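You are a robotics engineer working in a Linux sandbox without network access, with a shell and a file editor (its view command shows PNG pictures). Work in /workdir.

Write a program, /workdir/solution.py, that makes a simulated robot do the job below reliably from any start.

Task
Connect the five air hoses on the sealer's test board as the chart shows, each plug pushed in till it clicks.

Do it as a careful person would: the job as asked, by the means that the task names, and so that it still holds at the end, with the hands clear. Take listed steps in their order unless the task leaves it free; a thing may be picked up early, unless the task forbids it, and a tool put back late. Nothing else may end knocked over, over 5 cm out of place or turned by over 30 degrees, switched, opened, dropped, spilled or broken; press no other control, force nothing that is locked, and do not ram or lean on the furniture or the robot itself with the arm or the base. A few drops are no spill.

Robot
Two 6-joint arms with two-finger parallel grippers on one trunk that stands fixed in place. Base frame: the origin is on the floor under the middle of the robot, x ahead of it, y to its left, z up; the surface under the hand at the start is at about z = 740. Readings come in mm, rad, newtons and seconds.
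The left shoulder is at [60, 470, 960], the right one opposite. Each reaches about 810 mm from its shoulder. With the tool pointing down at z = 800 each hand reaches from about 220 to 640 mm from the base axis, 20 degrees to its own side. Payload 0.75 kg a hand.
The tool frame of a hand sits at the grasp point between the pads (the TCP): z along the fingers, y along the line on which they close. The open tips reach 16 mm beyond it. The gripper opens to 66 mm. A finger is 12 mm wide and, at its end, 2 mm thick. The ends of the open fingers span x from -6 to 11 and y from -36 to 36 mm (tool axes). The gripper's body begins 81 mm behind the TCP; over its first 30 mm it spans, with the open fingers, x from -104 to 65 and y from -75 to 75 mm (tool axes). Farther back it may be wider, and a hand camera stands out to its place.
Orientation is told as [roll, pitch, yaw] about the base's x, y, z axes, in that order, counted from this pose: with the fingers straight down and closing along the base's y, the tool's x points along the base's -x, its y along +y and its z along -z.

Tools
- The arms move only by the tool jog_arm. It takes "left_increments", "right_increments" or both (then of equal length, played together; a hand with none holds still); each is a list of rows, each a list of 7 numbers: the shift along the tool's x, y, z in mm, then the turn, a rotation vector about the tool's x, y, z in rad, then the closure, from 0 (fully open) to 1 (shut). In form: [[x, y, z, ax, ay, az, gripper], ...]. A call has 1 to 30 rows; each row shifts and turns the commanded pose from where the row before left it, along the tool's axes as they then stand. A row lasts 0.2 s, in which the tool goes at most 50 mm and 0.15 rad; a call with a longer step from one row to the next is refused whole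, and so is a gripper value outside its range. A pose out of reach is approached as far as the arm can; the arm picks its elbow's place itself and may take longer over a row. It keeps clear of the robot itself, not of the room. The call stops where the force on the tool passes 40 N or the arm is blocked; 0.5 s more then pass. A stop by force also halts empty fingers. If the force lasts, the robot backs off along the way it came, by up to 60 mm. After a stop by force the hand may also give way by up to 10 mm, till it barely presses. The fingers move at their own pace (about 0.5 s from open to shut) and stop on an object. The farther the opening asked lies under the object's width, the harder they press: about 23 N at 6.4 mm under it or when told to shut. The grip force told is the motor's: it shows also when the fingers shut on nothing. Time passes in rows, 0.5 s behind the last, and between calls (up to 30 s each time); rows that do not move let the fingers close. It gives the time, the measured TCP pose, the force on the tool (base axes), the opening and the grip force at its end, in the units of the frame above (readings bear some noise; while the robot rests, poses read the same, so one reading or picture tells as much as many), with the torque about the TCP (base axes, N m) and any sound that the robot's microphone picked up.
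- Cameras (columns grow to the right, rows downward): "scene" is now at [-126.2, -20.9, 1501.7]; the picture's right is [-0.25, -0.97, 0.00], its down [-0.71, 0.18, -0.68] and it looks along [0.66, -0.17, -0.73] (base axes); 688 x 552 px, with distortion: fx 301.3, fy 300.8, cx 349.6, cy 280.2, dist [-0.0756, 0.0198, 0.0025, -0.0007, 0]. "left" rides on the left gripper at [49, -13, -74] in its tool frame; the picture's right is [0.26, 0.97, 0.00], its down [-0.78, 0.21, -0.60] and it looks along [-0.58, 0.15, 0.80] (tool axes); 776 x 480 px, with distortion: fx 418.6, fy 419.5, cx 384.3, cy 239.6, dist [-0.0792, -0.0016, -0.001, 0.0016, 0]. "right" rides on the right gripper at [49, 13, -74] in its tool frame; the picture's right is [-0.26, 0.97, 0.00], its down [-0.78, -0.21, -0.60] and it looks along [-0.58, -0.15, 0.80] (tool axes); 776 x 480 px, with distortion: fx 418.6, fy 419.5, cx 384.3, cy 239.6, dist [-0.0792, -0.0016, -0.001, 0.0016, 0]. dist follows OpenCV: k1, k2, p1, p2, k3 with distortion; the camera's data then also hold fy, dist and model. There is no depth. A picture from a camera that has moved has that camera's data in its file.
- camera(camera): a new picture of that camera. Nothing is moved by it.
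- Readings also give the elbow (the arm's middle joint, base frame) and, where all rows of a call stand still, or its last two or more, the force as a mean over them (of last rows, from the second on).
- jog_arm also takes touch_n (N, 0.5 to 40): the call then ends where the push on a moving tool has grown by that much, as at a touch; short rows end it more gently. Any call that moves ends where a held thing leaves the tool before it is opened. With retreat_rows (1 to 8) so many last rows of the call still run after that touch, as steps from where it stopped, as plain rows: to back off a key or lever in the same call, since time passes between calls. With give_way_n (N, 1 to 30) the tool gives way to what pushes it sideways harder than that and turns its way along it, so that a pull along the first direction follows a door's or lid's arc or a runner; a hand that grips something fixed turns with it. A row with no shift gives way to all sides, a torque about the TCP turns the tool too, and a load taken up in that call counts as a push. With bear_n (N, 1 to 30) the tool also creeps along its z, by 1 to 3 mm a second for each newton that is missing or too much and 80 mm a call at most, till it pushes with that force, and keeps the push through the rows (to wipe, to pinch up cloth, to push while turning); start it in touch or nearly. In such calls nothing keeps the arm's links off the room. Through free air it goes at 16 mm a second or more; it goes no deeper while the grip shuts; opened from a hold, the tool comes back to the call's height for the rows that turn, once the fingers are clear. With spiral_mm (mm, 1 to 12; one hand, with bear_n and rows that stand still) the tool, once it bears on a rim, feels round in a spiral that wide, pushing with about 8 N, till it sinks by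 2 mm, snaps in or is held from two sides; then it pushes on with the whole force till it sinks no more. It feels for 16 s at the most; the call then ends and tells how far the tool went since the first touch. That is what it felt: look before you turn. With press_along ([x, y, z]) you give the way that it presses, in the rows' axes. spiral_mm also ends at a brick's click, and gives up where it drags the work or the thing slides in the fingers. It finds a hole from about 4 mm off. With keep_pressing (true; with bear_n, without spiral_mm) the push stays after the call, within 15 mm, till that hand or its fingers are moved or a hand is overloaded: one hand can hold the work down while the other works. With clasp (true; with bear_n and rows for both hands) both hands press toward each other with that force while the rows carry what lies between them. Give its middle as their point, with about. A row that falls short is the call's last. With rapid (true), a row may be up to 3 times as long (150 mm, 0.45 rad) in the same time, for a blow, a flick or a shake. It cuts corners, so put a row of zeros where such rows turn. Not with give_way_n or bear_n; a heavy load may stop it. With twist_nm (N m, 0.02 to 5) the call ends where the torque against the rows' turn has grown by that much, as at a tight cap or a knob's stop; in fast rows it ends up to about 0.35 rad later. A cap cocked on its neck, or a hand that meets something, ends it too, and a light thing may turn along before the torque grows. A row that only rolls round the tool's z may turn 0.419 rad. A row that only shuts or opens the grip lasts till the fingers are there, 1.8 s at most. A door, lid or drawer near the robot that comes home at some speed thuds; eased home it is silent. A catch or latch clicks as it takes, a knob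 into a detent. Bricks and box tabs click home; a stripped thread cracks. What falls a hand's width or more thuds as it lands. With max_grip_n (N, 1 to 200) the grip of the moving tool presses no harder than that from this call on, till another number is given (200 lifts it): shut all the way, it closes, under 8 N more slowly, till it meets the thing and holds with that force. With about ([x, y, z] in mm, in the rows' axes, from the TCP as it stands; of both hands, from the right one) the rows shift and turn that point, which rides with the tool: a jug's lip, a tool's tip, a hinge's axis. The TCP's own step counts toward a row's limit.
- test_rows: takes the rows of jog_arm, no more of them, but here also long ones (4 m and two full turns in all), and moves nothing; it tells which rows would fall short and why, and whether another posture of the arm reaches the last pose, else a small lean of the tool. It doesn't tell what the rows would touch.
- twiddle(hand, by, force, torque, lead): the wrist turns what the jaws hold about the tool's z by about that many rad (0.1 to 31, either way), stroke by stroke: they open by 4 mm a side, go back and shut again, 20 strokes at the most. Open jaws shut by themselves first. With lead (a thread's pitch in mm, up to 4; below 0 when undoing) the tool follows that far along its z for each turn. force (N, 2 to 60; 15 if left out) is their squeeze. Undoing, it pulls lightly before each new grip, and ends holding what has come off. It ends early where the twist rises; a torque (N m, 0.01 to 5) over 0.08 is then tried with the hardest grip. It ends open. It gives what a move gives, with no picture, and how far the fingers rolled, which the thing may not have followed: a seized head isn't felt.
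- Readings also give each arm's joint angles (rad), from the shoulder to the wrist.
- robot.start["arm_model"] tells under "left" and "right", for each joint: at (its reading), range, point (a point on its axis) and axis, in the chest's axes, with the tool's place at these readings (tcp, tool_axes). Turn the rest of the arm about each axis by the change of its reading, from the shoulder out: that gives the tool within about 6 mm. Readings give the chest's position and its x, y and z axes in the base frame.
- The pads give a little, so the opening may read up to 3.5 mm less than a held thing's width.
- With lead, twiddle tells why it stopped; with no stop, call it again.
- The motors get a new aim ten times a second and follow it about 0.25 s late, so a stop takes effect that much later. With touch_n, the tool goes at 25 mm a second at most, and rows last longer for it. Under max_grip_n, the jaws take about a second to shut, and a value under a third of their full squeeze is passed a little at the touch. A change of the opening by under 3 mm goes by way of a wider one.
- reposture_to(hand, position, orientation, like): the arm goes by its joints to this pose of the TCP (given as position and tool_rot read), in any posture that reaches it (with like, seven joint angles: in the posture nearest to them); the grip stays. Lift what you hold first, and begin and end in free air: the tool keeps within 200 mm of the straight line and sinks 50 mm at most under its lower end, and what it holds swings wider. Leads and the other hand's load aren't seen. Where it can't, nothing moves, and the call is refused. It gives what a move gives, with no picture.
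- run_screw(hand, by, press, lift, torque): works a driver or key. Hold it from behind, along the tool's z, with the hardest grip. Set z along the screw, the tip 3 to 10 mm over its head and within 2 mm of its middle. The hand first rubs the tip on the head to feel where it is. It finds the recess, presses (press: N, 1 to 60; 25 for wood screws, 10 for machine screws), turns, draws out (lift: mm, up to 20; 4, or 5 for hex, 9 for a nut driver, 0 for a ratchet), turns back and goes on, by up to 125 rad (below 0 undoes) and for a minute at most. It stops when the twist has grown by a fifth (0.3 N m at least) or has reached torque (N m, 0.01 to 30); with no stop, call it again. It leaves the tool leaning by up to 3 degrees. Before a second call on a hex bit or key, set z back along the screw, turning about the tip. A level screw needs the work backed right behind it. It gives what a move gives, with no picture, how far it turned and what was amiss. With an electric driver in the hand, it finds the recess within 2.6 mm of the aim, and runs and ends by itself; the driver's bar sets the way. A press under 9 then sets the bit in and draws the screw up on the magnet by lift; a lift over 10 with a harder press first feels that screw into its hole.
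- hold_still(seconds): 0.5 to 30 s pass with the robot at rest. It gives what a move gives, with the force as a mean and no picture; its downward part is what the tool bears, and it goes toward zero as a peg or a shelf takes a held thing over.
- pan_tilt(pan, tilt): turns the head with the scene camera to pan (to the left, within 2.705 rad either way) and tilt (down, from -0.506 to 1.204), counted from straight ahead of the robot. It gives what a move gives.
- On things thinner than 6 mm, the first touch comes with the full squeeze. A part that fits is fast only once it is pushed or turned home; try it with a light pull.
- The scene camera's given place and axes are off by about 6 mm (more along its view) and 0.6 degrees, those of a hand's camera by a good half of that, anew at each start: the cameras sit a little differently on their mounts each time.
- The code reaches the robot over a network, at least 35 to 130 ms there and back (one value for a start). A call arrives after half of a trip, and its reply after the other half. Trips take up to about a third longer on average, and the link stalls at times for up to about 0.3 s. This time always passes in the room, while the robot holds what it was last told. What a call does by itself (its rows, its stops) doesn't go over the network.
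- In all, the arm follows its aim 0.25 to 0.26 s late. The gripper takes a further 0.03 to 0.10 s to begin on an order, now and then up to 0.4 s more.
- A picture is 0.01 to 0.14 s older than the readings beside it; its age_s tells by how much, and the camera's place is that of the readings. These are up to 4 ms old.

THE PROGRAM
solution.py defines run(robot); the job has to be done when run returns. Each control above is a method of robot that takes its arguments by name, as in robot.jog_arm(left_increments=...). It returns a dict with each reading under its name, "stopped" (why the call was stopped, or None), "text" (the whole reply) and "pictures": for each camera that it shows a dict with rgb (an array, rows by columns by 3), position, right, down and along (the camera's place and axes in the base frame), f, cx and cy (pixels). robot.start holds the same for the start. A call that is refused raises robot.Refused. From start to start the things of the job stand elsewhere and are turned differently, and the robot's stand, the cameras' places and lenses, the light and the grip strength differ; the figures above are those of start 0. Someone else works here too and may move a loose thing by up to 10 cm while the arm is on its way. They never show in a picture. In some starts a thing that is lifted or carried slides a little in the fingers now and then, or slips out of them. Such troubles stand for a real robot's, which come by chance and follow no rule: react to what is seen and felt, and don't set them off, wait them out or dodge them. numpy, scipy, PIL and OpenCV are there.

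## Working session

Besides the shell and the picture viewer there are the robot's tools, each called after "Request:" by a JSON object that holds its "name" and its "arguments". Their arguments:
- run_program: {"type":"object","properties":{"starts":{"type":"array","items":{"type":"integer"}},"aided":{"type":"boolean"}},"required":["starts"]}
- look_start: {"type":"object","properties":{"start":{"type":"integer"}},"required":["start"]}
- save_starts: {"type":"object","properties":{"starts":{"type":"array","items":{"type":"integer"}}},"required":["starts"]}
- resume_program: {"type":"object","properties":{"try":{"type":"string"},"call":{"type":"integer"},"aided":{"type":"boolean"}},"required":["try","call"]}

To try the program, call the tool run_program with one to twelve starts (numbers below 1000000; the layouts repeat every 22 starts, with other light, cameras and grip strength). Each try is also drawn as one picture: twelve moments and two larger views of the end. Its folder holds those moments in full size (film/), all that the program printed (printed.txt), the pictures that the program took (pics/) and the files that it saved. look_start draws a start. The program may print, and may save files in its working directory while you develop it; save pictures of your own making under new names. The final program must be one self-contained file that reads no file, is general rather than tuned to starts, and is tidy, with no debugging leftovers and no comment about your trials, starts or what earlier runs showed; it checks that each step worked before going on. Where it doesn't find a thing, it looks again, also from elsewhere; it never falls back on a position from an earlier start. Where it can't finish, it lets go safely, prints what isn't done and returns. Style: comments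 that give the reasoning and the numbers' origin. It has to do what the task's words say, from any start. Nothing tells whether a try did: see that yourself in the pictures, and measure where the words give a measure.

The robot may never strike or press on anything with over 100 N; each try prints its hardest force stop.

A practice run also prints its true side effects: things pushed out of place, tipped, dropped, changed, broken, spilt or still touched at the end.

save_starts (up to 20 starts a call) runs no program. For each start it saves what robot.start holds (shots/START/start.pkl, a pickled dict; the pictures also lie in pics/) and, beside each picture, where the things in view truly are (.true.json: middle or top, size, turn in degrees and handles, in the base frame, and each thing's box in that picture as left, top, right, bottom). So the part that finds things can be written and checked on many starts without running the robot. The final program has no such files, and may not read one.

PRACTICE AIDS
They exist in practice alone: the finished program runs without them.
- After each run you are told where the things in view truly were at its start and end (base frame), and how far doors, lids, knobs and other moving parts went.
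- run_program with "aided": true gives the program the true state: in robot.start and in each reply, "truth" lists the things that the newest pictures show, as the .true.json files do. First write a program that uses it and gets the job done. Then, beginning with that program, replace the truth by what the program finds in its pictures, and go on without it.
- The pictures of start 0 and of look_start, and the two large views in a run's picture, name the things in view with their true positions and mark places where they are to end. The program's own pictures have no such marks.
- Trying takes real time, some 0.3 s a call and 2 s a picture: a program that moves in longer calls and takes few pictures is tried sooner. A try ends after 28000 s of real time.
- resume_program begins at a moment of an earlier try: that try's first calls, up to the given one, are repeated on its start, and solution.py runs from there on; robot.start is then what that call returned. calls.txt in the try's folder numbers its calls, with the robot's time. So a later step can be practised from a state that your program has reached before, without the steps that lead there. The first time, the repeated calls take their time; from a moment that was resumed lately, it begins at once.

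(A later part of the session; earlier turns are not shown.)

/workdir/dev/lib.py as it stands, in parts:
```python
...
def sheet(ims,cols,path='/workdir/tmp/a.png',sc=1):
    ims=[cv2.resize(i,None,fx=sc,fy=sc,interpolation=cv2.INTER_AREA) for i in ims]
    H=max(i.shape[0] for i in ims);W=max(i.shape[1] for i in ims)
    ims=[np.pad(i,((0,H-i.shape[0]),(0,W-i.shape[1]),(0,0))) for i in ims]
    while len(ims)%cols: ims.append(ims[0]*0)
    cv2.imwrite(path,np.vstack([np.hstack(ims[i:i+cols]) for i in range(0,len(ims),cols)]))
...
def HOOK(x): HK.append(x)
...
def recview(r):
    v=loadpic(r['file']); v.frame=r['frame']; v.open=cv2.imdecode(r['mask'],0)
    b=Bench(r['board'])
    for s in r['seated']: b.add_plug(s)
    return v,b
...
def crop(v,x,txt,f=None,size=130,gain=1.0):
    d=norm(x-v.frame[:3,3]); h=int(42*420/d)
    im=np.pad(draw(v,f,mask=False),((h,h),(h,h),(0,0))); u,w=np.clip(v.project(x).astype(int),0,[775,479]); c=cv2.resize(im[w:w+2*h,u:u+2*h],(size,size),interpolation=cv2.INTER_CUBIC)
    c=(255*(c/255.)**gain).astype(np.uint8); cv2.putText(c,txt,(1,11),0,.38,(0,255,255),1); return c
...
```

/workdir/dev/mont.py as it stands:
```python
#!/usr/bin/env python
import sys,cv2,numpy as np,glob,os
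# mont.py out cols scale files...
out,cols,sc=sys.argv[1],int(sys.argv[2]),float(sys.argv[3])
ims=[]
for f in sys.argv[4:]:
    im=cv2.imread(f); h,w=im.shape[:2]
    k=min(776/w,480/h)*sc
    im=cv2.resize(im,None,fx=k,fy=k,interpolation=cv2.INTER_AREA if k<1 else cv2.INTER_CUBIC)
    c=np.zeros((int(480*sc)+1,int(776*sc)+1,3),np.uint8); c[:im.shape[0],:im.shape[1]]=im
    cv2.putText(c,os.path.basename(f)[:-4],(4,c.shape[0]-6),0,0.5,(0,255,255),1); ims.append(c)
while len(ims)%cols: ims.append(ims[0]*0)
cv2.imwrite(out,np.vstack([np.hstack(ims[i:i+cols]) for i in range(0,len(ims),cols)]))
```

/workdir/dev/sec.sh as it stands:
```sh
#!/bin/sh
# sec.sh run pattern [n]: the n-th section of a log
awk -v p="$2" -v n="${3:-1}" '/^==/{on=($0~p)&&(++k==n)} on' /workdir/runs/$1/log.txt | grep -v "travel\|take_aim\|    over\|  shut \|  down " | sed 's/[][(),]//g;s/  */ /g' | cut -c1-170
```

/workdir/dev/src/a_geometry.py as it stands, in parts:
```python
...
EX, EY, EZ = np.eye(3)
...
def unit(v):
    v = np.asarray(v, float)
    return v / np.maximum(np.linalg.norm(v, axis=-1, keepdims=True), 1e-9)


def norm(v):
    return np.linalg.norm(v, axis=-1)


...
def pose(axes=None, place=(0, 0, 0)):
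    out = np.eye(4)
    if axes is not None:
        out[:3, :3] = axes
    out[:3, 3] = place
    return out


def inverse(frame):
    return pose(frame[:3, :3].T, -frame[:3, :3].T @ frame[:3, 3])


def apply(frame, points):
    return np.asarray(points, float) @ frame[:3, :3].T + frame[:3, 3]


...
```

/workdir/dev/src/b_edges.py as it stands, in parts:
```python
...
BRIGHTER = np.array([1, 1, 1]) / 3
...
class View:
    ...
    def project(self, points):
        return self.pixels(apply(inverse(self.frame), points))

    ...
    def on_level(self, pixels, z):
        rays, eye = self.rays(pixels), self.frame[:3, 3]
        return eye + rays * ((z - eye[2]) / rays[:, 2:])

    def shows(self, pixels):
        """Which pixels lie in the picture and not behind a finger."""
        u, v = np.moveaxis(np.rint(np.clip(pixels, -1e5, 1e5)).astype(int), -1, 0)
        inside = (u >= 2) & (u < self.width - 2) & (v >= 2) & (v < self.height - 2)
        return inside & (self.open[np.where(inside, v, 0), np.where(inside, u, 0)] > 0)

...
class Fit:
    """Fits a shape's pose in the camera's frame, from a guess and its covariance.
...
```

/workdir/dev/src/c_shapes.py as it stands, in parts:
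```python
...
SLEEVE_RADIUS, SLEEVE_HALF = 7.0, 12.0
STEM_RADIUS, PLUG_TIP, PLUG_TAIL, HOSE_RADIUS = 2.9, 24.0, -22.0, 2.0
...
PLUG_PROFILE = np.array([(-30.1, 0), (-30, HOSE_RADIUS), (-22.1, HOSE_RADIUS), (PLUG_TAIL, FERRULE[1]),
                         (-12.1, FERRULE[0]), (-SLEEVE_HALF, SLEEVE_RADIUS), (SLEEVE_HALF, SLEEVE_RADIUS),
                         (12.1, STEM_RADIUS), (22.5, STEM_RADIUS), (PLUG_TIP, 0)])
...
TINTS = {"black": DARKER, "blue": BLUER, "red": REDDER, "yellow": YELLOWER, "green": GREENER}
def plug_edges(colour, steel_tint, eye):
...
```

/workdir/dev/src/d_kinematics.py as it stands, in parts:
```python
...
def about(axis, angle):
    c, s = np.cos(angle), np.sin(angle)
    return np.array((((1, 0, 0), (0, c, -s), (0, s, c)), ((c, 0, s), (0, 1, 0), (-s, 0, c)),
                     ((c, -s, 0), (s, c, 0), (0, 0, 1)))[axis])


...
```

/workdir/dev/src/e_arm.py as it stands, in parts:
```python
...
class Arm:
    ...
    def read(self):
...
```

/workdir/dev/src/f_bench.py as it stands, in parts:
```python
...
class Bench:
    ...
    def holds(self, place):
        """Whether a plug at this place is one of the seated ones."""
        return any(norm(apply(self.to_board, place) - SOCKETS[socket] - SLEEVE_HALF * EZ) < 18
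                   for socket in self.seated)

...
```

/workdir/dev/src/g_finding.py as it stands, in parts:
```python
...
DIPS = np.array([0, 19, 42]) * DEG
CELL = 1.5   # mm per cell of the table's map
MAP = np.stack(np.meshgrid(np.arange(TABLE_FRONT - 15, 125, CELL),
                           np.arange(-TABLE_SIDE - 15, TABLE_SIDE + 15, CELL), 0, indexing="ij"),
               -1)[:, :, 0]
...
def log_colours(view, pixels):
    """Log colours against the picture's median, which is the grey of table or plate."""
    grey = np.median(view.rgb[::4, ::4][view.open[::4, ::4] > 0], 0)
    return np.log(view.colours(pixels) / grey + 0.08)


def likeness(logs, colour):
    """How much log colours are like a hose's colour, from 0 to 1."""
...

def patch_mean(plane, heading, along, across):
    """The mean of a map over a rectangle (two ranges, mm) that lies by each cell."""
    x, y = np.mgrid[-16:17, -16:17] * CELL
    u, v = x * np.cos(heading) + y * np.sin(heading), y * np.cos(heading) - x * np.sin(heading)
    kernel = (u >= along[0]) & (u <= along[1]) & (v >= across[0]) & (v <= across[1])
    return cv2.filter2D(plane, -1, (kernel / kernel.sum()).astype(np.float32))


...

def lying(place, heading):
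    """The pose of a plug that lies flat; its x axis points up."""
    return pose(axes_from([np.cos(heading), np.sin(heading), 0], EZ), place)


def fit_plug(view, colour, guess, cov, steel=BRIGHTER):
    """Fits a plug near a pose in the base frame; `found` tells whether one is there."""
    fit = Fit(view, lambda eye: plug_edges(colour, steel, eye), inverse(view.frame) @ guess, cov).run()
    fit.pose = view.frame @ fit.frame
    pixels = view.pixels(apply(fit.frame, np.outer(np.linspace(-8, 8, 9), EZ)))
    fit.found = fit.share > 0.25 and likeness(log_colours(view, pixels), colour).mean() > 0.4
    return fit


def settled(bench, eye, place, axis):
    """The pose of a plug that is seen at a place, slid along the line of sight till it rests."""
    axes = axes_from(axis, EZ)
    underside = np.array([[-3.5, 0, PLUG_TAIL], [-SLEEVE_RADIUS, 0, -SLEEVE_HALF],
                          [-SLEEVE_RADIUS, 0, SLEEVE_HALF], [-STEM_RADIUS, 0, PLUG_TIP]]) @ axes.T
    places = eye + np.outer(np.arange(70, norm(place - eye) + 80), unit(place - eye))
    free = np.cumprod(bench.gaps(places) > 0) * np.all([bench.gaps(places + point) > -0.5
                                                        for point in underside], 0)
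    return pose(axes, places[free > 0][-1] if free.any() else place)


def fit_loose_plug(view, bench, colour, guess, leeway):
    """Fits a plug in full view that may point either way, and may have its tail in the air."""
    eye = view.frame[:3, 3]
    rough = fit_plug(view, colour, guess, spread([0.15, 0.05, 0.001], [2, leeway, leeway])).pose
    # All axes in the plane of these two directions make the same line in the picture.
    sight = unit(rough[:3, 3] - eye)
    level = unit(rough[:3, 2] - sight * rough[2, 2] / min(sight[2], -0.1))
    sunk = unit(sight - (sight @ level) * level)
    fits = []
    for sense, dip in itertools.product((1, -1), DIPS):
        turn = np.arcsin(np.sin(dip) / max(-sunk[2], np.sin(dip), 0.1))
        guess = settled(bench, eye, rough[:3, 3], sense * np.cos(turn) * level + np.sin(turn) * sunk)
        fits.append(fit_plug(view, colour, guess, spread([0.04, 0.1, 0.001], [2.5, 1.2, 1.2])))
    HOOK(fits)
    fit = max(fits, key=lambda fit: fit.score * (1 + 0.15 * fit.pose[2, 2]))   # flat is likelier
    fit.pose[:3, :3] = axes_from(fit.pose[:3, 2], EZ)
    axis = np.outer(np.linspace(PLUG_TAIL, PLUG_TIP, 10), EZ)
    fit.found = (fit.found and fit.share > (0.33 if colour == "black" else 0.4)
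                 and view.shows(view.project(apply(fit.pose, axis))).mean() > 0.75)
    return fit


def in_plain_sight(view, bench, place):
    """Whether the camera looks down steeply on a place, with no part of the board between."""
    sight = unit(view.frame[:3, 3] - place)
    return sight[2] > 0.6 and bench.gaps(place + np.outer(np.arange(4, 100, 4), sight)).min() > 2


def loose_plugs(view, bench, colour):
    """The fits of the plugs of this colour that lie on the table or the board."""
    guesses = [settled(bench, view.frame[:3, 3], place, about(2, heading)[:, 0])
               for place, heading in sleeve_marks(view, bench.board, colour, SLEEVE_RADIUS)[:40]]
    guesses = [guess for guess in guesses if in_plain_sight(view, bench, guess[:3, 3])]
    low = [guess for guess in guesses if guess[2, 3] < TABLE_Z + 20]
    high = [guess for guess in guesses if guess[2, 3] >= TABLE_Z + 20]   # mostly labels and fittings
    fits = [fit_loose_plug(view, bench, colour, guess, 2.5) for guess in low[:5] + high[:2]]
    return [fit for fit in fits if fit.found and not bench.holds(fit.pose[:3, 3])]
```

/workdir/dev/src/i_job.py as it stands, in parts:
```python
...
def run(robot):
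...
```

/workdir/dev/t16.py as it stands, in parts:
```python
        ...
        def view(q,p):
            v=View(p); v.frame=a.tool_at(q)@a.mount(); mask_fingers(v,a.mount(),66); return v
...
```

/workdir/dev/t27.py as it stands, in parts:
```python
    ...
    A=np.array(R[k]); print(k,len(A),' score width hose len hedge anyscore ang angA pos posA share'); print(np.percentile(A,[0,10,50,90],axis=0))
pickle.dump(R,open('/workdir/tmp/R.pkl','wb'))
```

```bash
cd /workdir && python - <<'EOF'
import pickle,numpy as np
np.set_printoptions(precision=1,suppress=True,linewidth=170)
R=pickle.load(open('tmp/R.pkl','rb'))
for w in ([1,15,15,15],[1,20,15,0],[1,20,10,8],[1,30,10,5]):
    print(w,{k:np.sort(np.array(A)[:,:4]@w)[:5] for k,A in R.items() if 'black' in k})
p='dev/src/g_finding.py'; s=open(p).read()
a=s.index('def patch_mean'); b=s.index('def lying')
s=s[:a]+'''def sampler(plane):
    """Gives a function that reads a softened map a little way off each of its cells."""
    pad, (rows, columns) = 20, plane.shape
    soft = np.pad(cv2.GaussianBlur(plane.astype(np.float32), (0, 0), 0.8), pad, "edge")

    def mean(heading, alongs, acrosses=(0,)):
        steps = np.array(list(itertools.product(alongs, acrosses))) @ about(2, heading)[:2, :2].T
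        return sum(soft[i:i + rows, j:j + columns]
                   for i, j in pad + np.rint(steps / CELL).astype(int)) / len(steps)
    return mean


def coloured_mark(like, heading):
    """A sleeve fills a strip 11 mm wide with its colour; a bare hose fills a third of it."""
    alongs = (-9, -3, 3, 9)
    return like(heading, alongs, (-4.5, -1.5, 1.5, 4.5)) - 1.4 * like(heading, alongs, (-12, 12)) - 0.2


def black_mark(bright, heading, scale):
    """A black sleeve is told by the steel at both its ends: the brightness steps up there
    along its axis, but not beside it.  This holds on the black plate as on the table."""
    sleeve = np.max([bright(heading, [scale * along], (-3, 0, 3)) for along in (-7, 0, 7)], 0)
    beside = {side: bright(heading, scale * np.array([-6, 0, 6]), [10.5 * side]) for side in (1, -1)}
    steps, own_steps = [], []
    for end in scale * np.array([(15.5, 18, 20), (-15.5, -18, -20)]):
        steps.append(np.minimum(bright(heading, end) - sleeve, 0.9))
        around = np.max([bright(heading, end, [8 * side]) - beside[side] for side in beside], 0)
        own_steps.append(np.maximum(steps[-1] - np.maximum(around, 0), 0))
    return np.minimum(np.mean(own_steps, 0), 2.5 * np.min(steps, 0))


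def sleeve_marks(view, board, colour):
    """Places and headings at which the picture, laid flat on the table, looks like a sleeve."""
    places = apply(board, MAP + SLEEVE_RADIUS * EZ)
    pixels = view.project(places)
    logs = log_colours(view, pixels)
    like, bright = sampler(likeness(logs, colour)), sampler(logs.min(2))
    headings = np.arange(16) * np.pi / 16
    if colour == "black":   # a tilted plug looks shorter or longer
        marks = np.array([np.max([black_mark(bright, heading, scale) for scale in (0.75, 1, 1.2)], 0)
                          * like(heading, (-6, 0, 6)) for heading in headings])
    else:
        marks = np.array([coloured_mark(like, heading) for heading in headings])
    best = marks.max(0) * cv2.erode(view.shows(pixels).astype(np.uint8), np.ones((9, 9)))
    peaks = np.argwhere((best > 0.27) & (best == cv2.dilate(best, np.ones((13, 13)))))
    MARK([(places[tuple(c)], best[tuple(c)], headings[marks[(..., *c)].argmax()]) for c in peaks])
    return [(places[i, j], headings[marks[:, i, j].argmax()])
            for i, j in sorted(peaks, key=lambda cell: -best[tuple(cell)])]


'''+s[b:]
s=s.replace('sleeve_marks(view, bench.board, colour, SLEEVE_RADIUS)','sleeve_marks(view, bench.board, colour)')
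open(p,'w').write(s)
EOF
cat >> dev/lib.py <<'EOF'
MK=[]
def MARK(x): MK[:]=sorted(x,key=lambda m:-m[1])
EOF
cd dev; cat > t28.py <<'EOF'
from lib import *
from multiprocessing import Pool
cv2.setNumThreads(1)
D=pickle.load(open('/workdir/tmp/D.pkl','rb'))
def one(i):
    r=D[i]; v,b=recview(r); out=[]; c=r['colour']; M=None
    for x,a in r['P']:
        if a is None or b.holds(x) or not v.shows(v.project(x+np.outer([-26,0,27],a))).all() or not in_plain_sight(v,b,x): continue
        if M is None:
            sleeve_marks(v,b.board,c); M=[]
            for p,s,h in MK[:40]:
                g=settled(b,v.frame[:3,3],p,about(2,h)[:,0])
                if in_plain_sight(v,b,g[:3,3]) and g[2,3]<760: M.append((p,s,h))
        p0=v.on_level([v.project(x)],747)[0]; k=next((k for k,m in enumerate(M) if norm(m[0]-p0)<8),99)
        out.append((c,k,M[k][1] if k<99 else 0,len(M),[crop(v,x,'%s %d k%d'%(r['run'][9:],r['n'],k),gain=.7)]+[crop(v,m[0],'F %.2f'%m[1],gain=.7) for m in M[:min(k,2)]]))
    return out
t=time.time()
with Pool(2) as p: O=sum(p.map(one,[i for i,r in enumerate(D) if r['kind']!='close' and (r['colour']=='black' or r['kind']=='search')],8),[])
print(time.time()-t)
for blk in (1,0):
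    A=np.array([o[1:4] for o in O if (o[0]=='black')==blk]); print(len(A),np.unique(A[:,0],return_counts=True),np.percentile(A[:,1:],[0,5,25,50,90],axis=0).T)
sheet(sum([o[4] for o in sorted(O,key=lambda o:-o[1]) if o[1]>0],[])[:60],12)
EOF
OMP_NUM_THREADS=1 python t28.py
```

```text
[1, 15, 15, 15] {'blackTs': array([12.5, 16.4, 18.4, 19. , 20.3]), 'blackTp': array([ 1. ,  9.9, 12.4, 13.8, 16.4]), 'blackTc': array([11.4, 15.1, 15.5, 16.5, 21. ]), 'blackPs': array([-21.9, -17.2, -10.4,  -8.6,  -4. ]), 'blackPp': array([15.6, 21.9, 24.6, 25.5])}
[1, 20, 15, 0] {'blackTs': array([ 9.9, 15.7, 16. , 16.7, 17.4]), 'blackTp': array([ 3.6,  9.4,  9.8, 10.7, 14.1]), 'blackTc': array([ 7.9, 11.7, 18.2, 18.7, 24.2]), 'blackPs': array([-17.3,  -8.2,  -7.5,  -5.6,  -5.3]), 'blackPp': array([ 8.9,  9.7,  9.7, 12.3])}
[1, 20, 10, 8] {'blackTs': array([12.4, 15.8, 17.6, 19.1, 19.9]), 'blackTp': array([ 6.2,  8.3, 12.6, 12.9, 14.1]), 'blackTc': array([ 9.3, 13.9, 13.9, 15.6, 19.7]), 'blackPs': array([-19.2, -17. ,  -6.8,  -4.5,  -1.2]), 'blackPp': array([11.7, 16.7, 17.9, 19.1])}
[1, 30, 10, 5] {'blackTs': array([15.2, 16.3, 21.7, 22. , 22.9]), 'blackTp': array([ 9.9, 11.1, 13.9, 16.2, 16.2]), 'blackTc': array([11.8, 15.1, 15.6, 16.9, 20.6]), 'blackPs': array([-24.9, -23.3, -11.8,  -4.6,  -2.2]), 'blackPp': array([13.9, 18. , 19.4, 20.7])}
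30.374709606170654
137 (array([ 0.,  1.,  2.,  4.,  6.,  7.,  8., 10., 11., 99.]), array([92, 15,  5,  1,  2,  1,  2,  1,  1, 17])) [[ 0.    0.    0.54  0.66  0.79]
 [ 2.    3.    7.    9.   19.  ]]
112 (array([ 0.,  1.,  3., 99.]), array([103,   5,   1,   3])) [[0.   0.49 0.77 0.79 0.8 ]
 [0.   1.   1.   2.   4.9 ]]
```

View /workdir/tmp/a.png

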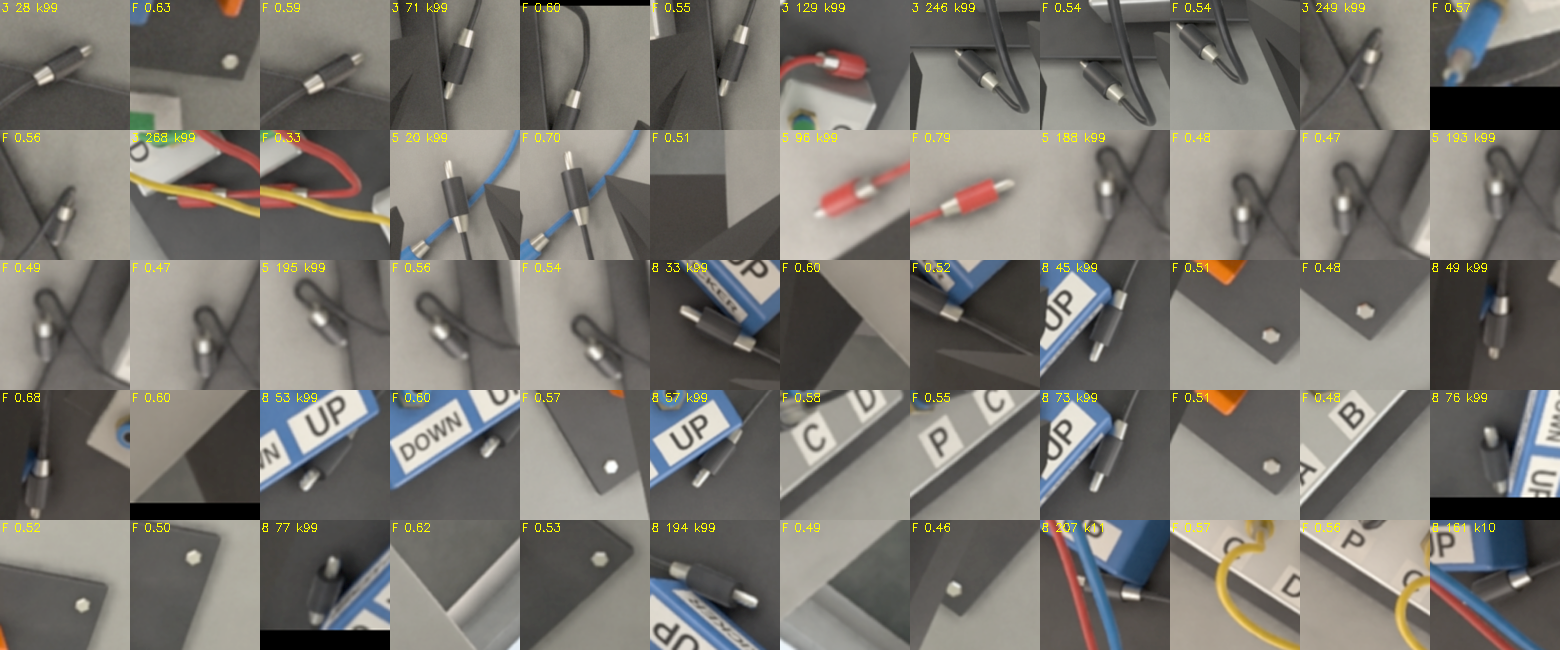

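```bash
cd /workdir && python - <<'EOF'
p='dev/src/g_finding.py'; s=open(p).read()
s=s.replace('''    sleeve = np.max([bright(heading, [scale * along], (-3, 0, 3)) for along in (-7, 0, 7)], 0)
''','''    sleeve = np.max([bright(heading, [scale * along], half) for along in (-8, 0, 8)
                     for half in ((-4, -1.5), (1.5, 4))], 0)
''')
s=s.replace("steps.append(np.minimum(bright(heading, end) - sleeve, 0.9))","steps.append(np.tanh(bright(heading, end) - sleeve))")
s=s.replace("    return np.minimum(np.mean(own_steps, 0), 2.5 * np.min(steps, 0))","""    outline = np.maximum(np.minimum(*beside.values()) - sleeve, 0)   # seen on the table alone
    return np.minimum(np.mean(own_steps, 0) + 0.5 * (np.min(own_steps, 0) + outline),
                      2.5 * np.min(steps, 0))""")
open(p,'w').write(s)
EOF
cd dev; OMP_NUM_THREADS=1 python t28.py
```

```text
29.291919231414795
137 (array([ 0.,  1.,  2.,  3.,  4.,  5., 12., 99.]), array([97, 19,  5,  1,  1,  1,  1, 12])) [[ 0.    0.    0.52  0.76  1.05]
 [ 1.    1.    3.    5.   12.  ]]
112 (array([ 0.,  1.,  3., 99.]), array([103,   5,   1,   3])) [[0.   0.49 0.77 0.79 0.8 ]
 [0.   1.   1.   2.   4.9 ]]
```

```bash
cd /workdir && python - <<'EOF'
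p='dev/src/g_finding.py'; s=open(p).read()
s=s.replace('def settled(','''def sense_evidence(view, colour, frame):
    """How much a fitted plug's tail looks like a tail: wide steel that ends early, then hose."""
    across = unit(np.cross(EZ, inverse(frame)[:3, 3]))

    def logs(acrosses, alongs):
        points = np.multiply.outer(acrosses, across)[:, None] + np.outer(alongs, EZ)
        return log_colours(view, view.pixels(apply(frame, points)))

    cone = np.arange(-18, -13)
    strips = logs(np.arange(-6, 7), np.arange(-28.5, -25)).mean(1) @ TINTS[colour]
    return (3 * (logs([-3.5, 3.5], cone) - logs([-6, 6], cone)).mean()
            + (strips[4:-4] - np.maximum(strips[:-8], strips[8:])).max()
            + 0.5 * (logs([-1, 0, 1], [22.5]) - logs([-1, 0, 1], [-23.5])).mean())


def settled(''')
s=s.replace('''    fit = max(fits, key=lambda fit: fit.score * (1 + 0.15 * fit.pose[2, 2]))   # flat is likelier
''','''    # The edges tell the dip, of which the flatter is likelier, but are unsure of the sense.
    fits = [max(same_sense, key=lambda fit: fit.score + 6 * fit.pose[2, 2])
            for same_sense in (fits[:len(DIPS)], fits[len(DIPS):])]
    fit = max(fits, key=lambda fit: fit.score + 9 * sense_evidence(view, colour, fit.frame))
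    HOOK([fit])
''').replace("    HOOK(fits)\n","").replace('low[:5]','low[:4]')
open(p,'w').write(s)
EOF
cd dev; OMP_NUM_THREADS=1 python t24.py; python t25.py
```

```text
421 273.26157236099243
137 miss 13 flip 8 126 1328
 share [0.19 0.25 0.29 0.53 0.62 0.66 0.69] [0.06 0.11 0.14 0.22 0.33 0.38 0.56]
   fer [-0.5  -0.05  0.75  0.98  1.14  1.19  1.26] [-0.72 -0.36 -0.11  0.4   1.09  1.3   2.07]
  stem [-0.46 -0.07  0.49  0.85  1.09  1.19  1.25] [-0.83 -0.28 -0.07  0.38  1.13  1.41  2.  ]
 rough [0.02 0.02 0.03 0.04 0.06 0.18 0.52] [0.   0.01 0.02 0.12 0.34 0.44 0.59]
rough2 [0.05 0.07 0.09 0.15 0.29 0.34 0.52] [0.01 0.02 0.04 0.2  0.46 0.56 0.76]
   fsh [0.06 0.09 0.23 0.44 0.61 0.71 0.78] [0.   0.   0.   0.17 0.48 0.65 0.8 ]
   ssh [0.   0.   0.1  0.32 0.68 0.75 0.81] [0.   0.   0.   0.07 0.34 0.56 0.82]
  slsh [0.07 0.13 0.21 0.63 0.74 0.77 0.8 ] [0.   0.06 0.09 0.25 0.46 0.58 0.76]
   hsh [0.   0.   0.01 0.53 0.81 0.83 0.87] [0.   0.   0.   0.07 0.4  0.62 0.88]
  fiso [-1.21 -0.74  0.06  0.44  1.02  1.15  1.35] [-2.21 -1.36 -1.05 -0.14  0.89  1.07  1.35]
  siso [-0.82 -0.5  -0.18  0.22  0.82  0.96  1.21] [-2.06 -1.   -0.63 -0.16  0.19  0.8   1.26]
   blk [0. 0. 0. 0. 0. 0. 0.] [0. 0. 0. 0. 1. 1. 1.]
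  view [0.   0.01 0.05 0.33 0.72 0.99 1.  ] [0.   0.03 0.1  0.49 0.99 1.   1.  ]
  dark [-2.02 -1.03 -0.9  -0.79 -0.62 -0.51 -0.4 ] [-2.12 -1.61 -1.3  -0.84 -0.36  0.1   0.58]
```

View /workdir/tmp/a.png

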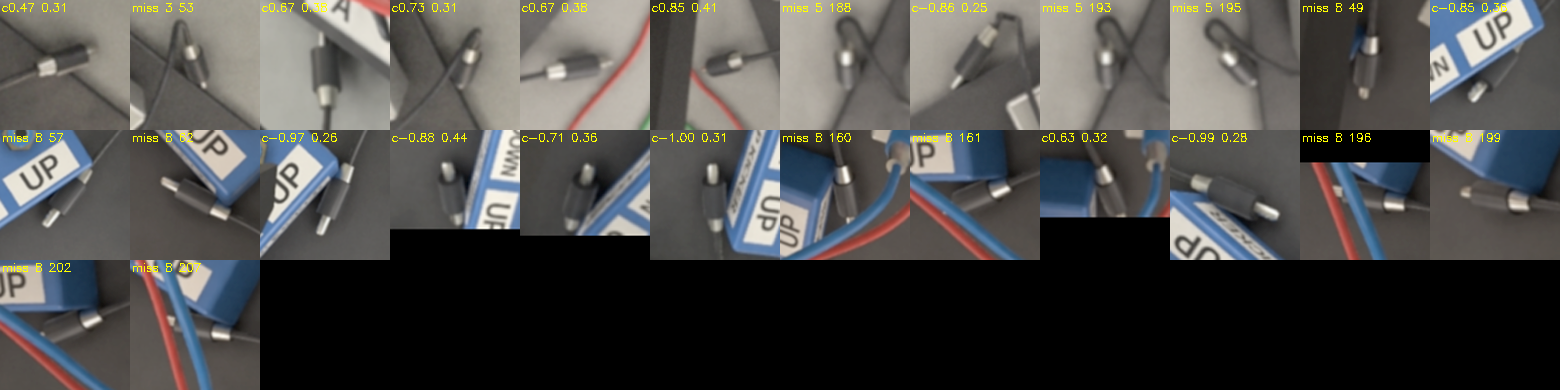

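```bash
cd /workdir && python - <<'EOF'
import pickle,numpy as np
from scipy.optimize import minimize
np.set_printoptions(precision=2,suppress=True,linewidth=170)
T,F=pickle.load(open('tmp/TF.pkl','rb'))
def gate(f): return f['fer']>.45 and f['stem']>.2 and f['rough']<.1 and f['view']<.85 and f['dark']<-.35
t=[f for f in T if gate(f)]; g=[f for f in F if gate(f)]; print(len(T),len(t),len(g))
for name,fn in dict(share=lambda f:f['share'],a=lambda f:f['share']+.5*min(f['fsh'],f['ssh']),b=lambda f:f['share']+.25*(f['fsh']+f['ssh']),c=lambda f:f['share']+.15*(max(0,f['fiso'])+max(0,f['siso'])),d=lambda f:f['share']+.3*max(0,min(f['fiso'],f['siso'])),e=lambda f:max(f['share'],(f['fsh']*f['ssh'])**.5),f=lambda f:f['share']+.3*min(f['fer'],f['stem'],.8)-2*f['rough']).items():
    a=np.sort([fn(f) for f in t]); b=np.sort([fn(f) for f in g])[::-1]; print(name,a[[0,1,2,4,6,10,15,25,50]],b[[0,1,2,4,6,10,15,20]], 'recall@3fp',(a>b[3]).mean().round(2),'@8',(a>b[8]).mean().round(2))
K=list(T[0]); print(K)
for f in sorted(g,key=lambda f:-f['share'])[:12]: print(np.array([f[k] for k in K]))
print()
for f in sorted(t,key=lambda f:f['share'])[:8]: print(np.array([f[k] for k in K]))
EOF
```

```text
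126 113 71
share [0.24 0.24 0.25 0.25 0.27 0.29 0.33 0.46 0.53] [0.55 0.55 0.54 0.54 0.35 0.27 0.25 0.23] recall@3fp 0.49 @8 0.93
a [0.36 0.4  0.43 0.43 0.44 0.47 0.51 0.56 0.64] [0.72 0.7  0.7  0.66 0.47 0.32 0.31 0.28] recall@3fp 0.46 @8 1.0
b [0.49 0.5  0.51 0.52 0.53 0.54 0.58 0.64 0.7 ] [0.79 0.77 0.75 0.67 0.52 0.46 0.43 0.39] recall@3fp 0.49 @8 1.0
c [0.44 0.45 0.45 0.51 0.53 0.54 0.55 0.58 0.63] [0.62 0.62 0.58 0.57 0.44 0.39 0.37 0.36] recall@3fp 0.8 @8 1.0
d [0.38 0.41 0.44 0.45 0.45 0.5  0.51 0.53 0.59] [0.61 0.61 0.58 0.56 0.35 0.28 0.25 0.23] recall@3fp 0.61 @8 1.0
e [0.38 0.38 0.4  0.41 0.43 0.46 0.49 0.51 0.54] [0.55 0.55 0.54 0.54 0.44 0.34 0.31 0.28] recall@3fp 0.54 @8 1.0
f [0.34 0.38 0.38 0.39 0.39 0.42 0.44 0.56 0.68] [0.74 0.74 0.72 0.71 0.38 0.35 0.27 0.25] recall@3fp 0.39 @8 0.99
['share', 'fer', 'stem', 'rough', 'rough2', 'fsh', 'ssh', 'slsh', 'hsh', 'fiso', 'siso', 'blk', 'view', 'dark']
[ 0.55  1.03  0.81  0.04  0.18  0.4   0.29  0.76  0.2   0.14  0.06  0.    0.19 -0.88]
[ 0.55  1.03  0.86  0.04  0.14  0.55  0.25  0.71  0.26  0.09  0.09  0.    0.14 -0.92]
[ 0.54  1.05  0.81  0.04  0.2   0.23  0.3   0.76  0.19  0.14  0.05  0.    0.06 -0.9 ]
[ 0.54  1.02  1.01  0.02  0.21  0.59  0.32  0.64  0.19  0.28  0.23  0.    0.01 -0.86]
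[ 0.54  1.02  0.92  0.02  0.14  0.37  0.63  0.65  0.03  0.32  0.26  0.    0.16 -0.86]
[ 0.44  1.01  0.7   0.03  0.11  0.2   0.17  0.66  0.23  0.15 -0.07  0.    0.48 -0.98]
[ 0.35  0.5   0.52  0.08  0.19  0.43  0.24  0.31  0.52 -0.28 -0.23  0.    0.52 -0.85]
[ 0.32  0.75  0.32  0.03  0.03  0.49  0.    0.35  0.    0.6  -0.35  0.    0.72 -0.96]
[ 0.28  0.78  0.39  0.03  0.07  0.31  0.07  0.35  0.23  0.2  -0.59  0.    0.17 -1.09]
[ 0.28  0.77  0.59  0.06  0.06  0.34  0.06  0.34  0.    0.84 -0.18  0.    0.56 -0.97]
[ 0.27  0.66  0.75  0.09  0.16  0.22  0.    0.4   0.03 -0.38 -0.02  0.    0.04 -1.75]
[ 0.27  0.61  0.74  0.1   0.17  0.2   0.    0.41  0.04 -0.44 -0.02  0.    0.01 -1.74]

[ 0.24  1.03  0.94  0.03  0.24  0.5   0.57  0.07  0.02  0.94  0.89  0.    0.57 -0.91]
[ 0.24  0.91  0.79  0.07  0.14  0.24  0.81  0.16  0.    1.35  0.86  0.    0.64 -0.75]
[ 0.25  0.8   0.92  0.05  0.29  0.36  0.7   0.12  0.    1.08  0.95  0.    0.53 -0.84]
[ 0.25  0.8   0.89  0.06  0.27  0.37  0.67  0.13  0.    1.09  0.92  0.    0.54 -0.84]
[ 0.25  0.76  0.89  0.05  0.27  0.38  0.67  0.13  0.    1.02  0.92  0.    0.53 -0.84]
[ 0.25  0.76  0.88  0.05  0.27  0.36  0.74  0.13  0.    1.03  0.93  0.    0.54 -0.83]
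[ 0.27  0.99  0.82  0.05  0.18  0.4   0.7   0.14  0.01  1.33  0.82  0.    0.63 -0.81]
[ 0.28  0.95  0.87  0.05  0.19  0.39  0.73  0.16  0.03  1.32  0.88  0.    0.61 -0.79]
```

```bash
cd /workdir && python - <<'EOF'
p='dev/src/g_finding.py'; s=open(p).read()
a=s.index('def fit_plug('); b=s.index('def sense_evidence')
s=s[:a]+'''def plug_surface(view, frame, first, last):
    """Log colours of a stretch of a plug's near side: rows along it, columns across."""
    eye, along = inverse(frame)[:3, 3], np.linspace(first, last, 9)
    angles = np.arctan2(eye[1], eye[0]) + np.linspace(-0.7, 0.7, 5)
    ring = np.c_[np.cos(angles), np.sin(angles), 0 * angles]
    points = np.multiply.outer(np.interp(along, *PLUG_PROFILE.T), ring) + np.outer(along, EZ)[:, None]
    return log_colours(view, view.pixels(apply(frame, points)))


def fit_plug(view, colour, guess, cov, steel_tint=BRIGHTER):
    """Fits a plug near a pose in the base frame; `found` tells whether one is there."""
    fit = Fit(view, lambda eye: plug_edges(colour, steel_tint, eye), inverse(view.frame) @ guess, cov)
    fit.pose = view.frame @ fit.run().frame
    if colour == "black" and fit.support:   # against the black plate only its steel has edges
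        along = fit.edges["at"][:, 2]
        steel = (norm(fit.edges["at"][:, :2]) + fit.edges["round"] < 5.5) & (along >= PLUG_TAIL)
        ends = [fit.agree[end].sum() / max(end.sum(), 12)
                for end in (steel & (along < 0), steel & (along > 0))]
        fit.share = max(fit.share, np.sqrt(np.prod(ends)))
    fit.found = fit.share > 0.25 and likeness(plug_surface(view, fit.frame, -9, 9), colour).mean() > 0.4
    return fit


def looks_black(view, frame):
    """Whether a fitted plug has an evenly dark sleeve between bright steel ends.

    True plugs step up by about 1 in log brightness and vary by under 0.06 along the sleeve."""
    ferrule, sleeve, stem = (plug_surface(view, frame, *stretch).mean(2)
                             for stretch in ((-20.5, -14.5), (-9, 9), (15, 21.5)))
    return (ferrule.mean() > np.median(sleeve) + 0.45 and stem.mean() > np.median(sleeve) + 0.2
            and np.std(sleeve - sleeve.mean(0)) < 0.12)


'''+s[b:]
a=s.index('    axis = np.outer(np.linspace(PLUG_TAIL'); b=s.index('    return fit\n\n\ndef in_plain')
s=s[:a]+'''    axis = np.outer(np.linspace(PLUG_TAIL, PLUG_TIP, 10), EZ)
    # Chance finds up to 35 % of the edges; a plug seen nearly end-on gives no sure pose.
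    fit.found = (fit.found and fit.share > 0.35 and abs(fit.pose[:3, 2] @ sight) < 0.88
                 and (colour != "black" or looks_black(view, fit.frame))
                 and view.shows(view.project(apply(fit.pose, axis))).mean() > 0.75)
'''+s[b:]
open(p,'w').write(s)
EOF
dev/sec.sh 013_start3 DOWN | grep -v "search [-0-9. ]\{5,12\}$"; dev/sec.sh 013_start3 DOWN 2 | head -12; dev/sec.sh 013_start15 "valve C" | grep -v "search [-0-9. ]\{5,12\}$" | head -12; grep -h "MISS\|note" runs/013*/log.txt | cut -c1-250; grep -h MISHAP runs/013*/log.txt | sort | uniq -c
```

```text
== red kicker DOWN 900.9
 d109 search 567. -85. 427. -86. 767. -0.8 0.2 -0.5 0.59
 d110 search 568. -235. 421. -87. 762. -0.4 0.5 -0.7 0.57
 d115 search 566. 28. 426. -85. 767. -0.8 0.2 -0.6 0.59
 d116 search 528. 103. 425. -84. 764. -0.8 0.1 -0.6 0.47
 d117 search 565. 178. 455. 92. 837. -0.3 -0.3 -0.9 0.41
 d118 search 565. 253. 450. 91. 826. -0.4 -0.8 -0.4 0.45 450. 91. 826. -0.4 -0.8 -0.4 0.45
 d119 search 564. 328. 448. 95. 822. -0.3 -0.9 -0.1 0.43
 pick left red 449.9 91.2 826. -0.4 -0.8 -0.4 slant 57.0 lean 0.0 bite 6.5 cost 3.64
 d121 plug 0.2 False 441.6 74.3 830.6 -12.2 -38.9 -40.3
M kicker DOWN
MISHAP the red plug does not lie where it was seen
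 d128 search 567. -122. 422. -82. 752. -0.9 0.2 -0.4 0.58
 d130 search 568. -310. 424. -92. 769. -0.5 0.6 -0.6 0.42
 d133 search 381. -311. 423. -88. 766. 0.6 0.5 -0.6 0.59
 pick right red 424. -92.3 768.8 -0.5 0.6 -0.6 slant 57.0 lean -10.0 bite 6.5 cost 11.81
 d134 plug 0.57 True 424.6 -84.4 762.7 -45.3 9.1 -33.8
M kicker DOWN
MISHAP no grasp suits the red plug
 d135 search 417. -86. 425. -85. 766. -0.8 0.2 -0.6 0.62
 d137 search 566. -10. 427. -86. 767. -0.8 0.2 -0.5 0.56 451. 46. 820. -0.3 0.8 -0.6 0.42
 d138 search 569. -385. 421. -87. 762. -0.5 0.6 -0.6 0.54
 pick left red 450.7 46.1 819.6 -0.3 0.8 -0.6 slant 65.0 lean 10.0 bite 6.2 cost 6.32
 d141 plug 0.23 False 459. 15.5 785.2 -13.3 55.7 -0.7
M kicker DOWN
MISHAP the red plug does not lie where it was seen
 d146 search 454. -85. 425. -84. 766. -0.8 0.1 -0.6 0.58
 d147 search 530. -235. 426. -87. 767. -0.8 0.3 -0.6 0.59
 d148 search 568. -310. 424. -92. 770. -0.4 0.5 -0.7 0.58
 pick right red 423.7 -91.7 769.9 -0.4 0.5 -0.7 slant 57.0 lean -10.0 bite 6.5 cost 12.6
 d152 plug 0.55 True 424.1 -84.1 763.2 -46.8 10.5 -31.3
M kicker DOWN
MISHAP no grasp suits the red plug
 d153 search 417. -86. 425. -85. 767. -0.8 0.2 -0.6 0.65
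 d155 search 566. 28. 426. -85. 767. -0.8 0.2 -0.6 0.59
 d157 search 528. 103. 426. -84. 766. -0.8 0.1 -0.6 0.56
 d158 search 379. -11. 425. -83. 766. -0.8 0.1 -0.6 0.59
 d165 search 229. 26. 424. -84. 764. -0.8 0.2 -0.6 0.63
 d168 search 414. 289. 438. 94. 821. 0. -0.6 -0.8 0.46
 pick left red 438.1 93.5 821.1 0. -0.6 -0.8 slant 57.0 lean 20.0 bite 6.5 cost 8.28
 d172 plug 0.26 False 440.7 111.5 814.8 15.5 40.2 -37.8
M kicker DOWN
MISHAP the red plug does not lie where it was seen
 d179 search 454. -85. 425. -84. 766. -0.8 0.1 -0.6 0.59
 d180 search 530. -235. 425. -87. 766. -0.8 0.3 -0.6 0.59
 d181 search 568. -310. 421. -86. 762. -0.4 0.5 -0.7 0.55
 d189 search 193. -200. 423. -86. 766. -0.8 0.2 -0.6 0.75
MISHAP no red plug found that can be grasped
== red kicker DOWN 1884.7
 d263 search 266. 26. 430. -92. 751. -0.9 0.3 -0.4 0.65
 d264 search 568. -197. 
 d265 search 530. -235. 
 d266 search 566. -10. 
 d267 search 456. -273. 
 d268 search 492. -48. 
 d269 search 566. 65. 
 d270 search 419. -386. 
 d271 search 528. 103. 423. -91. 750. -0.9 0.4 -0.4 0.45
 d272 search 344. -349. 
 d273 search 570. -572. 
== yellow valve C 615.6
 d089 search 274. 73. 221. 357. 747. 0. 1. 0.1 0.69
 pick left yellow 220.8 357.4 747. 0. 1. 0.1 slant 90.0 lean 20.0 bite 2.46 cost 11.29
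M valve C
MISHAP no clear way for the arm
 d090 search 235. 373. 221. 358. 747. 0. 1. -0. 0.81 221. 358. 747. 0. 1. -0. 0.81 221. 358. 747. 0. 1. -0. 0.81
 d091 search 199. 72. 216. 3. 746. -0. -1. 0. 0.74 216. 3. 746. -0. -1. 0.1 0.74 221. 357. 747. 0. 1. 0.1 0.71 221. 357. 747. 0. 1. 0. 0.7
 pick right yellow 216.2 2.9 745.6 -0. -1. 0.1 slant 90.0 lean -10.0 bite 4.56 cost 9.17
 d092 plug 0.65 True 216. 3.8 746.8 -0.8 -57.2 2.8
 d093 close 0.68 True 216. 3.7 747.2 -1.2 -57.2 3.5
 d094 held 0.68 True w 12.7 3.7 0.2 10.3 85.34
lay valve C
   note 1307.1 ['heard: thud']
   MISS depth -0.11
   MISS depth -0.14
   MISS depth 0.23
   MISS depth 0.58
   MISS depth -0.05
   MISS depth 0.2
   MISS depth -0.17
   MISS depth 0.52
   MISS depth 0.51
   MISS depth 7.8
   MISS depth 9.21
   MISS depth 8.33
   MISS depth 8.66
   MISS depth -0.19
   MISS depth -0.25
   MISS depth -0.44
   MISS depth 0.62
   MISS depth -0.7
   MISS depth -2.23
   MISS depth -0.5
   MISS depth 0.83
      2 MISHAP no clear way for the arm
      4 MISHAP no grasp suits the black plug
      2 MISHAP no grasp suits the red plug
      1 MISHAP no red plug found that can be grasped
     27 MISHAP the black plug does not lie where it was seen
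      4 MISHAP the black plug is not in the fingers
      1 MISHAP the black plug is not seen in the fingers
      3 MISHAP the red plug does not lie where it was seen
      1 MISHAP the yellow plug does not lie where it was seen
      8 MISHAP too many attempts
```

```bash
cd /workdir && for s in 1 3 5 8 10 15; do echo "-- $s"; awk '/^==/{s=$3" "$4} /carry/{c=$(NF-1)} /MISS/{print s, c, $3, NR} /thud/{print s,"thud",NR} /not in the f|not seen in/{print s,$0,NR}' runs/013_start$s/log.txt | tr '\n' ';'; echo; done; cd runs/013_start3; ../../dev/mont.py /workdir/tmp/a.png 3 0.66 d106* d108* d109* d134* d118* d263*
```

```text
-- 1
regulator OUT MISHAP the black plug is not in the fingers 512;regulator OUT thud 593;
-- 3
valve P 0.0 0.51 67;regulator OUT -70.0 7.8 145;regulator OUT -70.0 9.21 181;regulator OUT -70.0 8.33 218;regulator OUT -70.0 8.66 256;regulator OUT MISHAP the black plug is not in the fingers 282;regulator OUT MISHAP the black plug is not in the fingers 323;kicker DOWN 0.0 -0.19 989;kicker DOWN 0.0 -0.25 1001;kicker DOWN 0.0 -0.44 1013;
-- 5
valve P 0.0 0.62 66;regulator OUT 60.0 -0.7 568;regulator OUT 60.0 -2.23 581;regulator OUT 60.0 -0.5 594;regulator OUT 60.0 0.83 617;regulator OUT MISHAP the black plug is not in the fingers 635;regulator OUT MISHAP the black plug is not seen in the fingers 681;
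-- 8

-- 10
regulator OUT 70.0 -0.11 101;regulator OUT 70.0 -0.14 114;valve B 0.0 0.23 296;kicker DOWN 0.0 0.58 381;
-- 15
regulator OUT 10.0 -0.05 96;regulator OUT 10.0 0.2 109;kicker UP 0.0 -0.17 184;gate SHUT 0.0 0.52 464;
```

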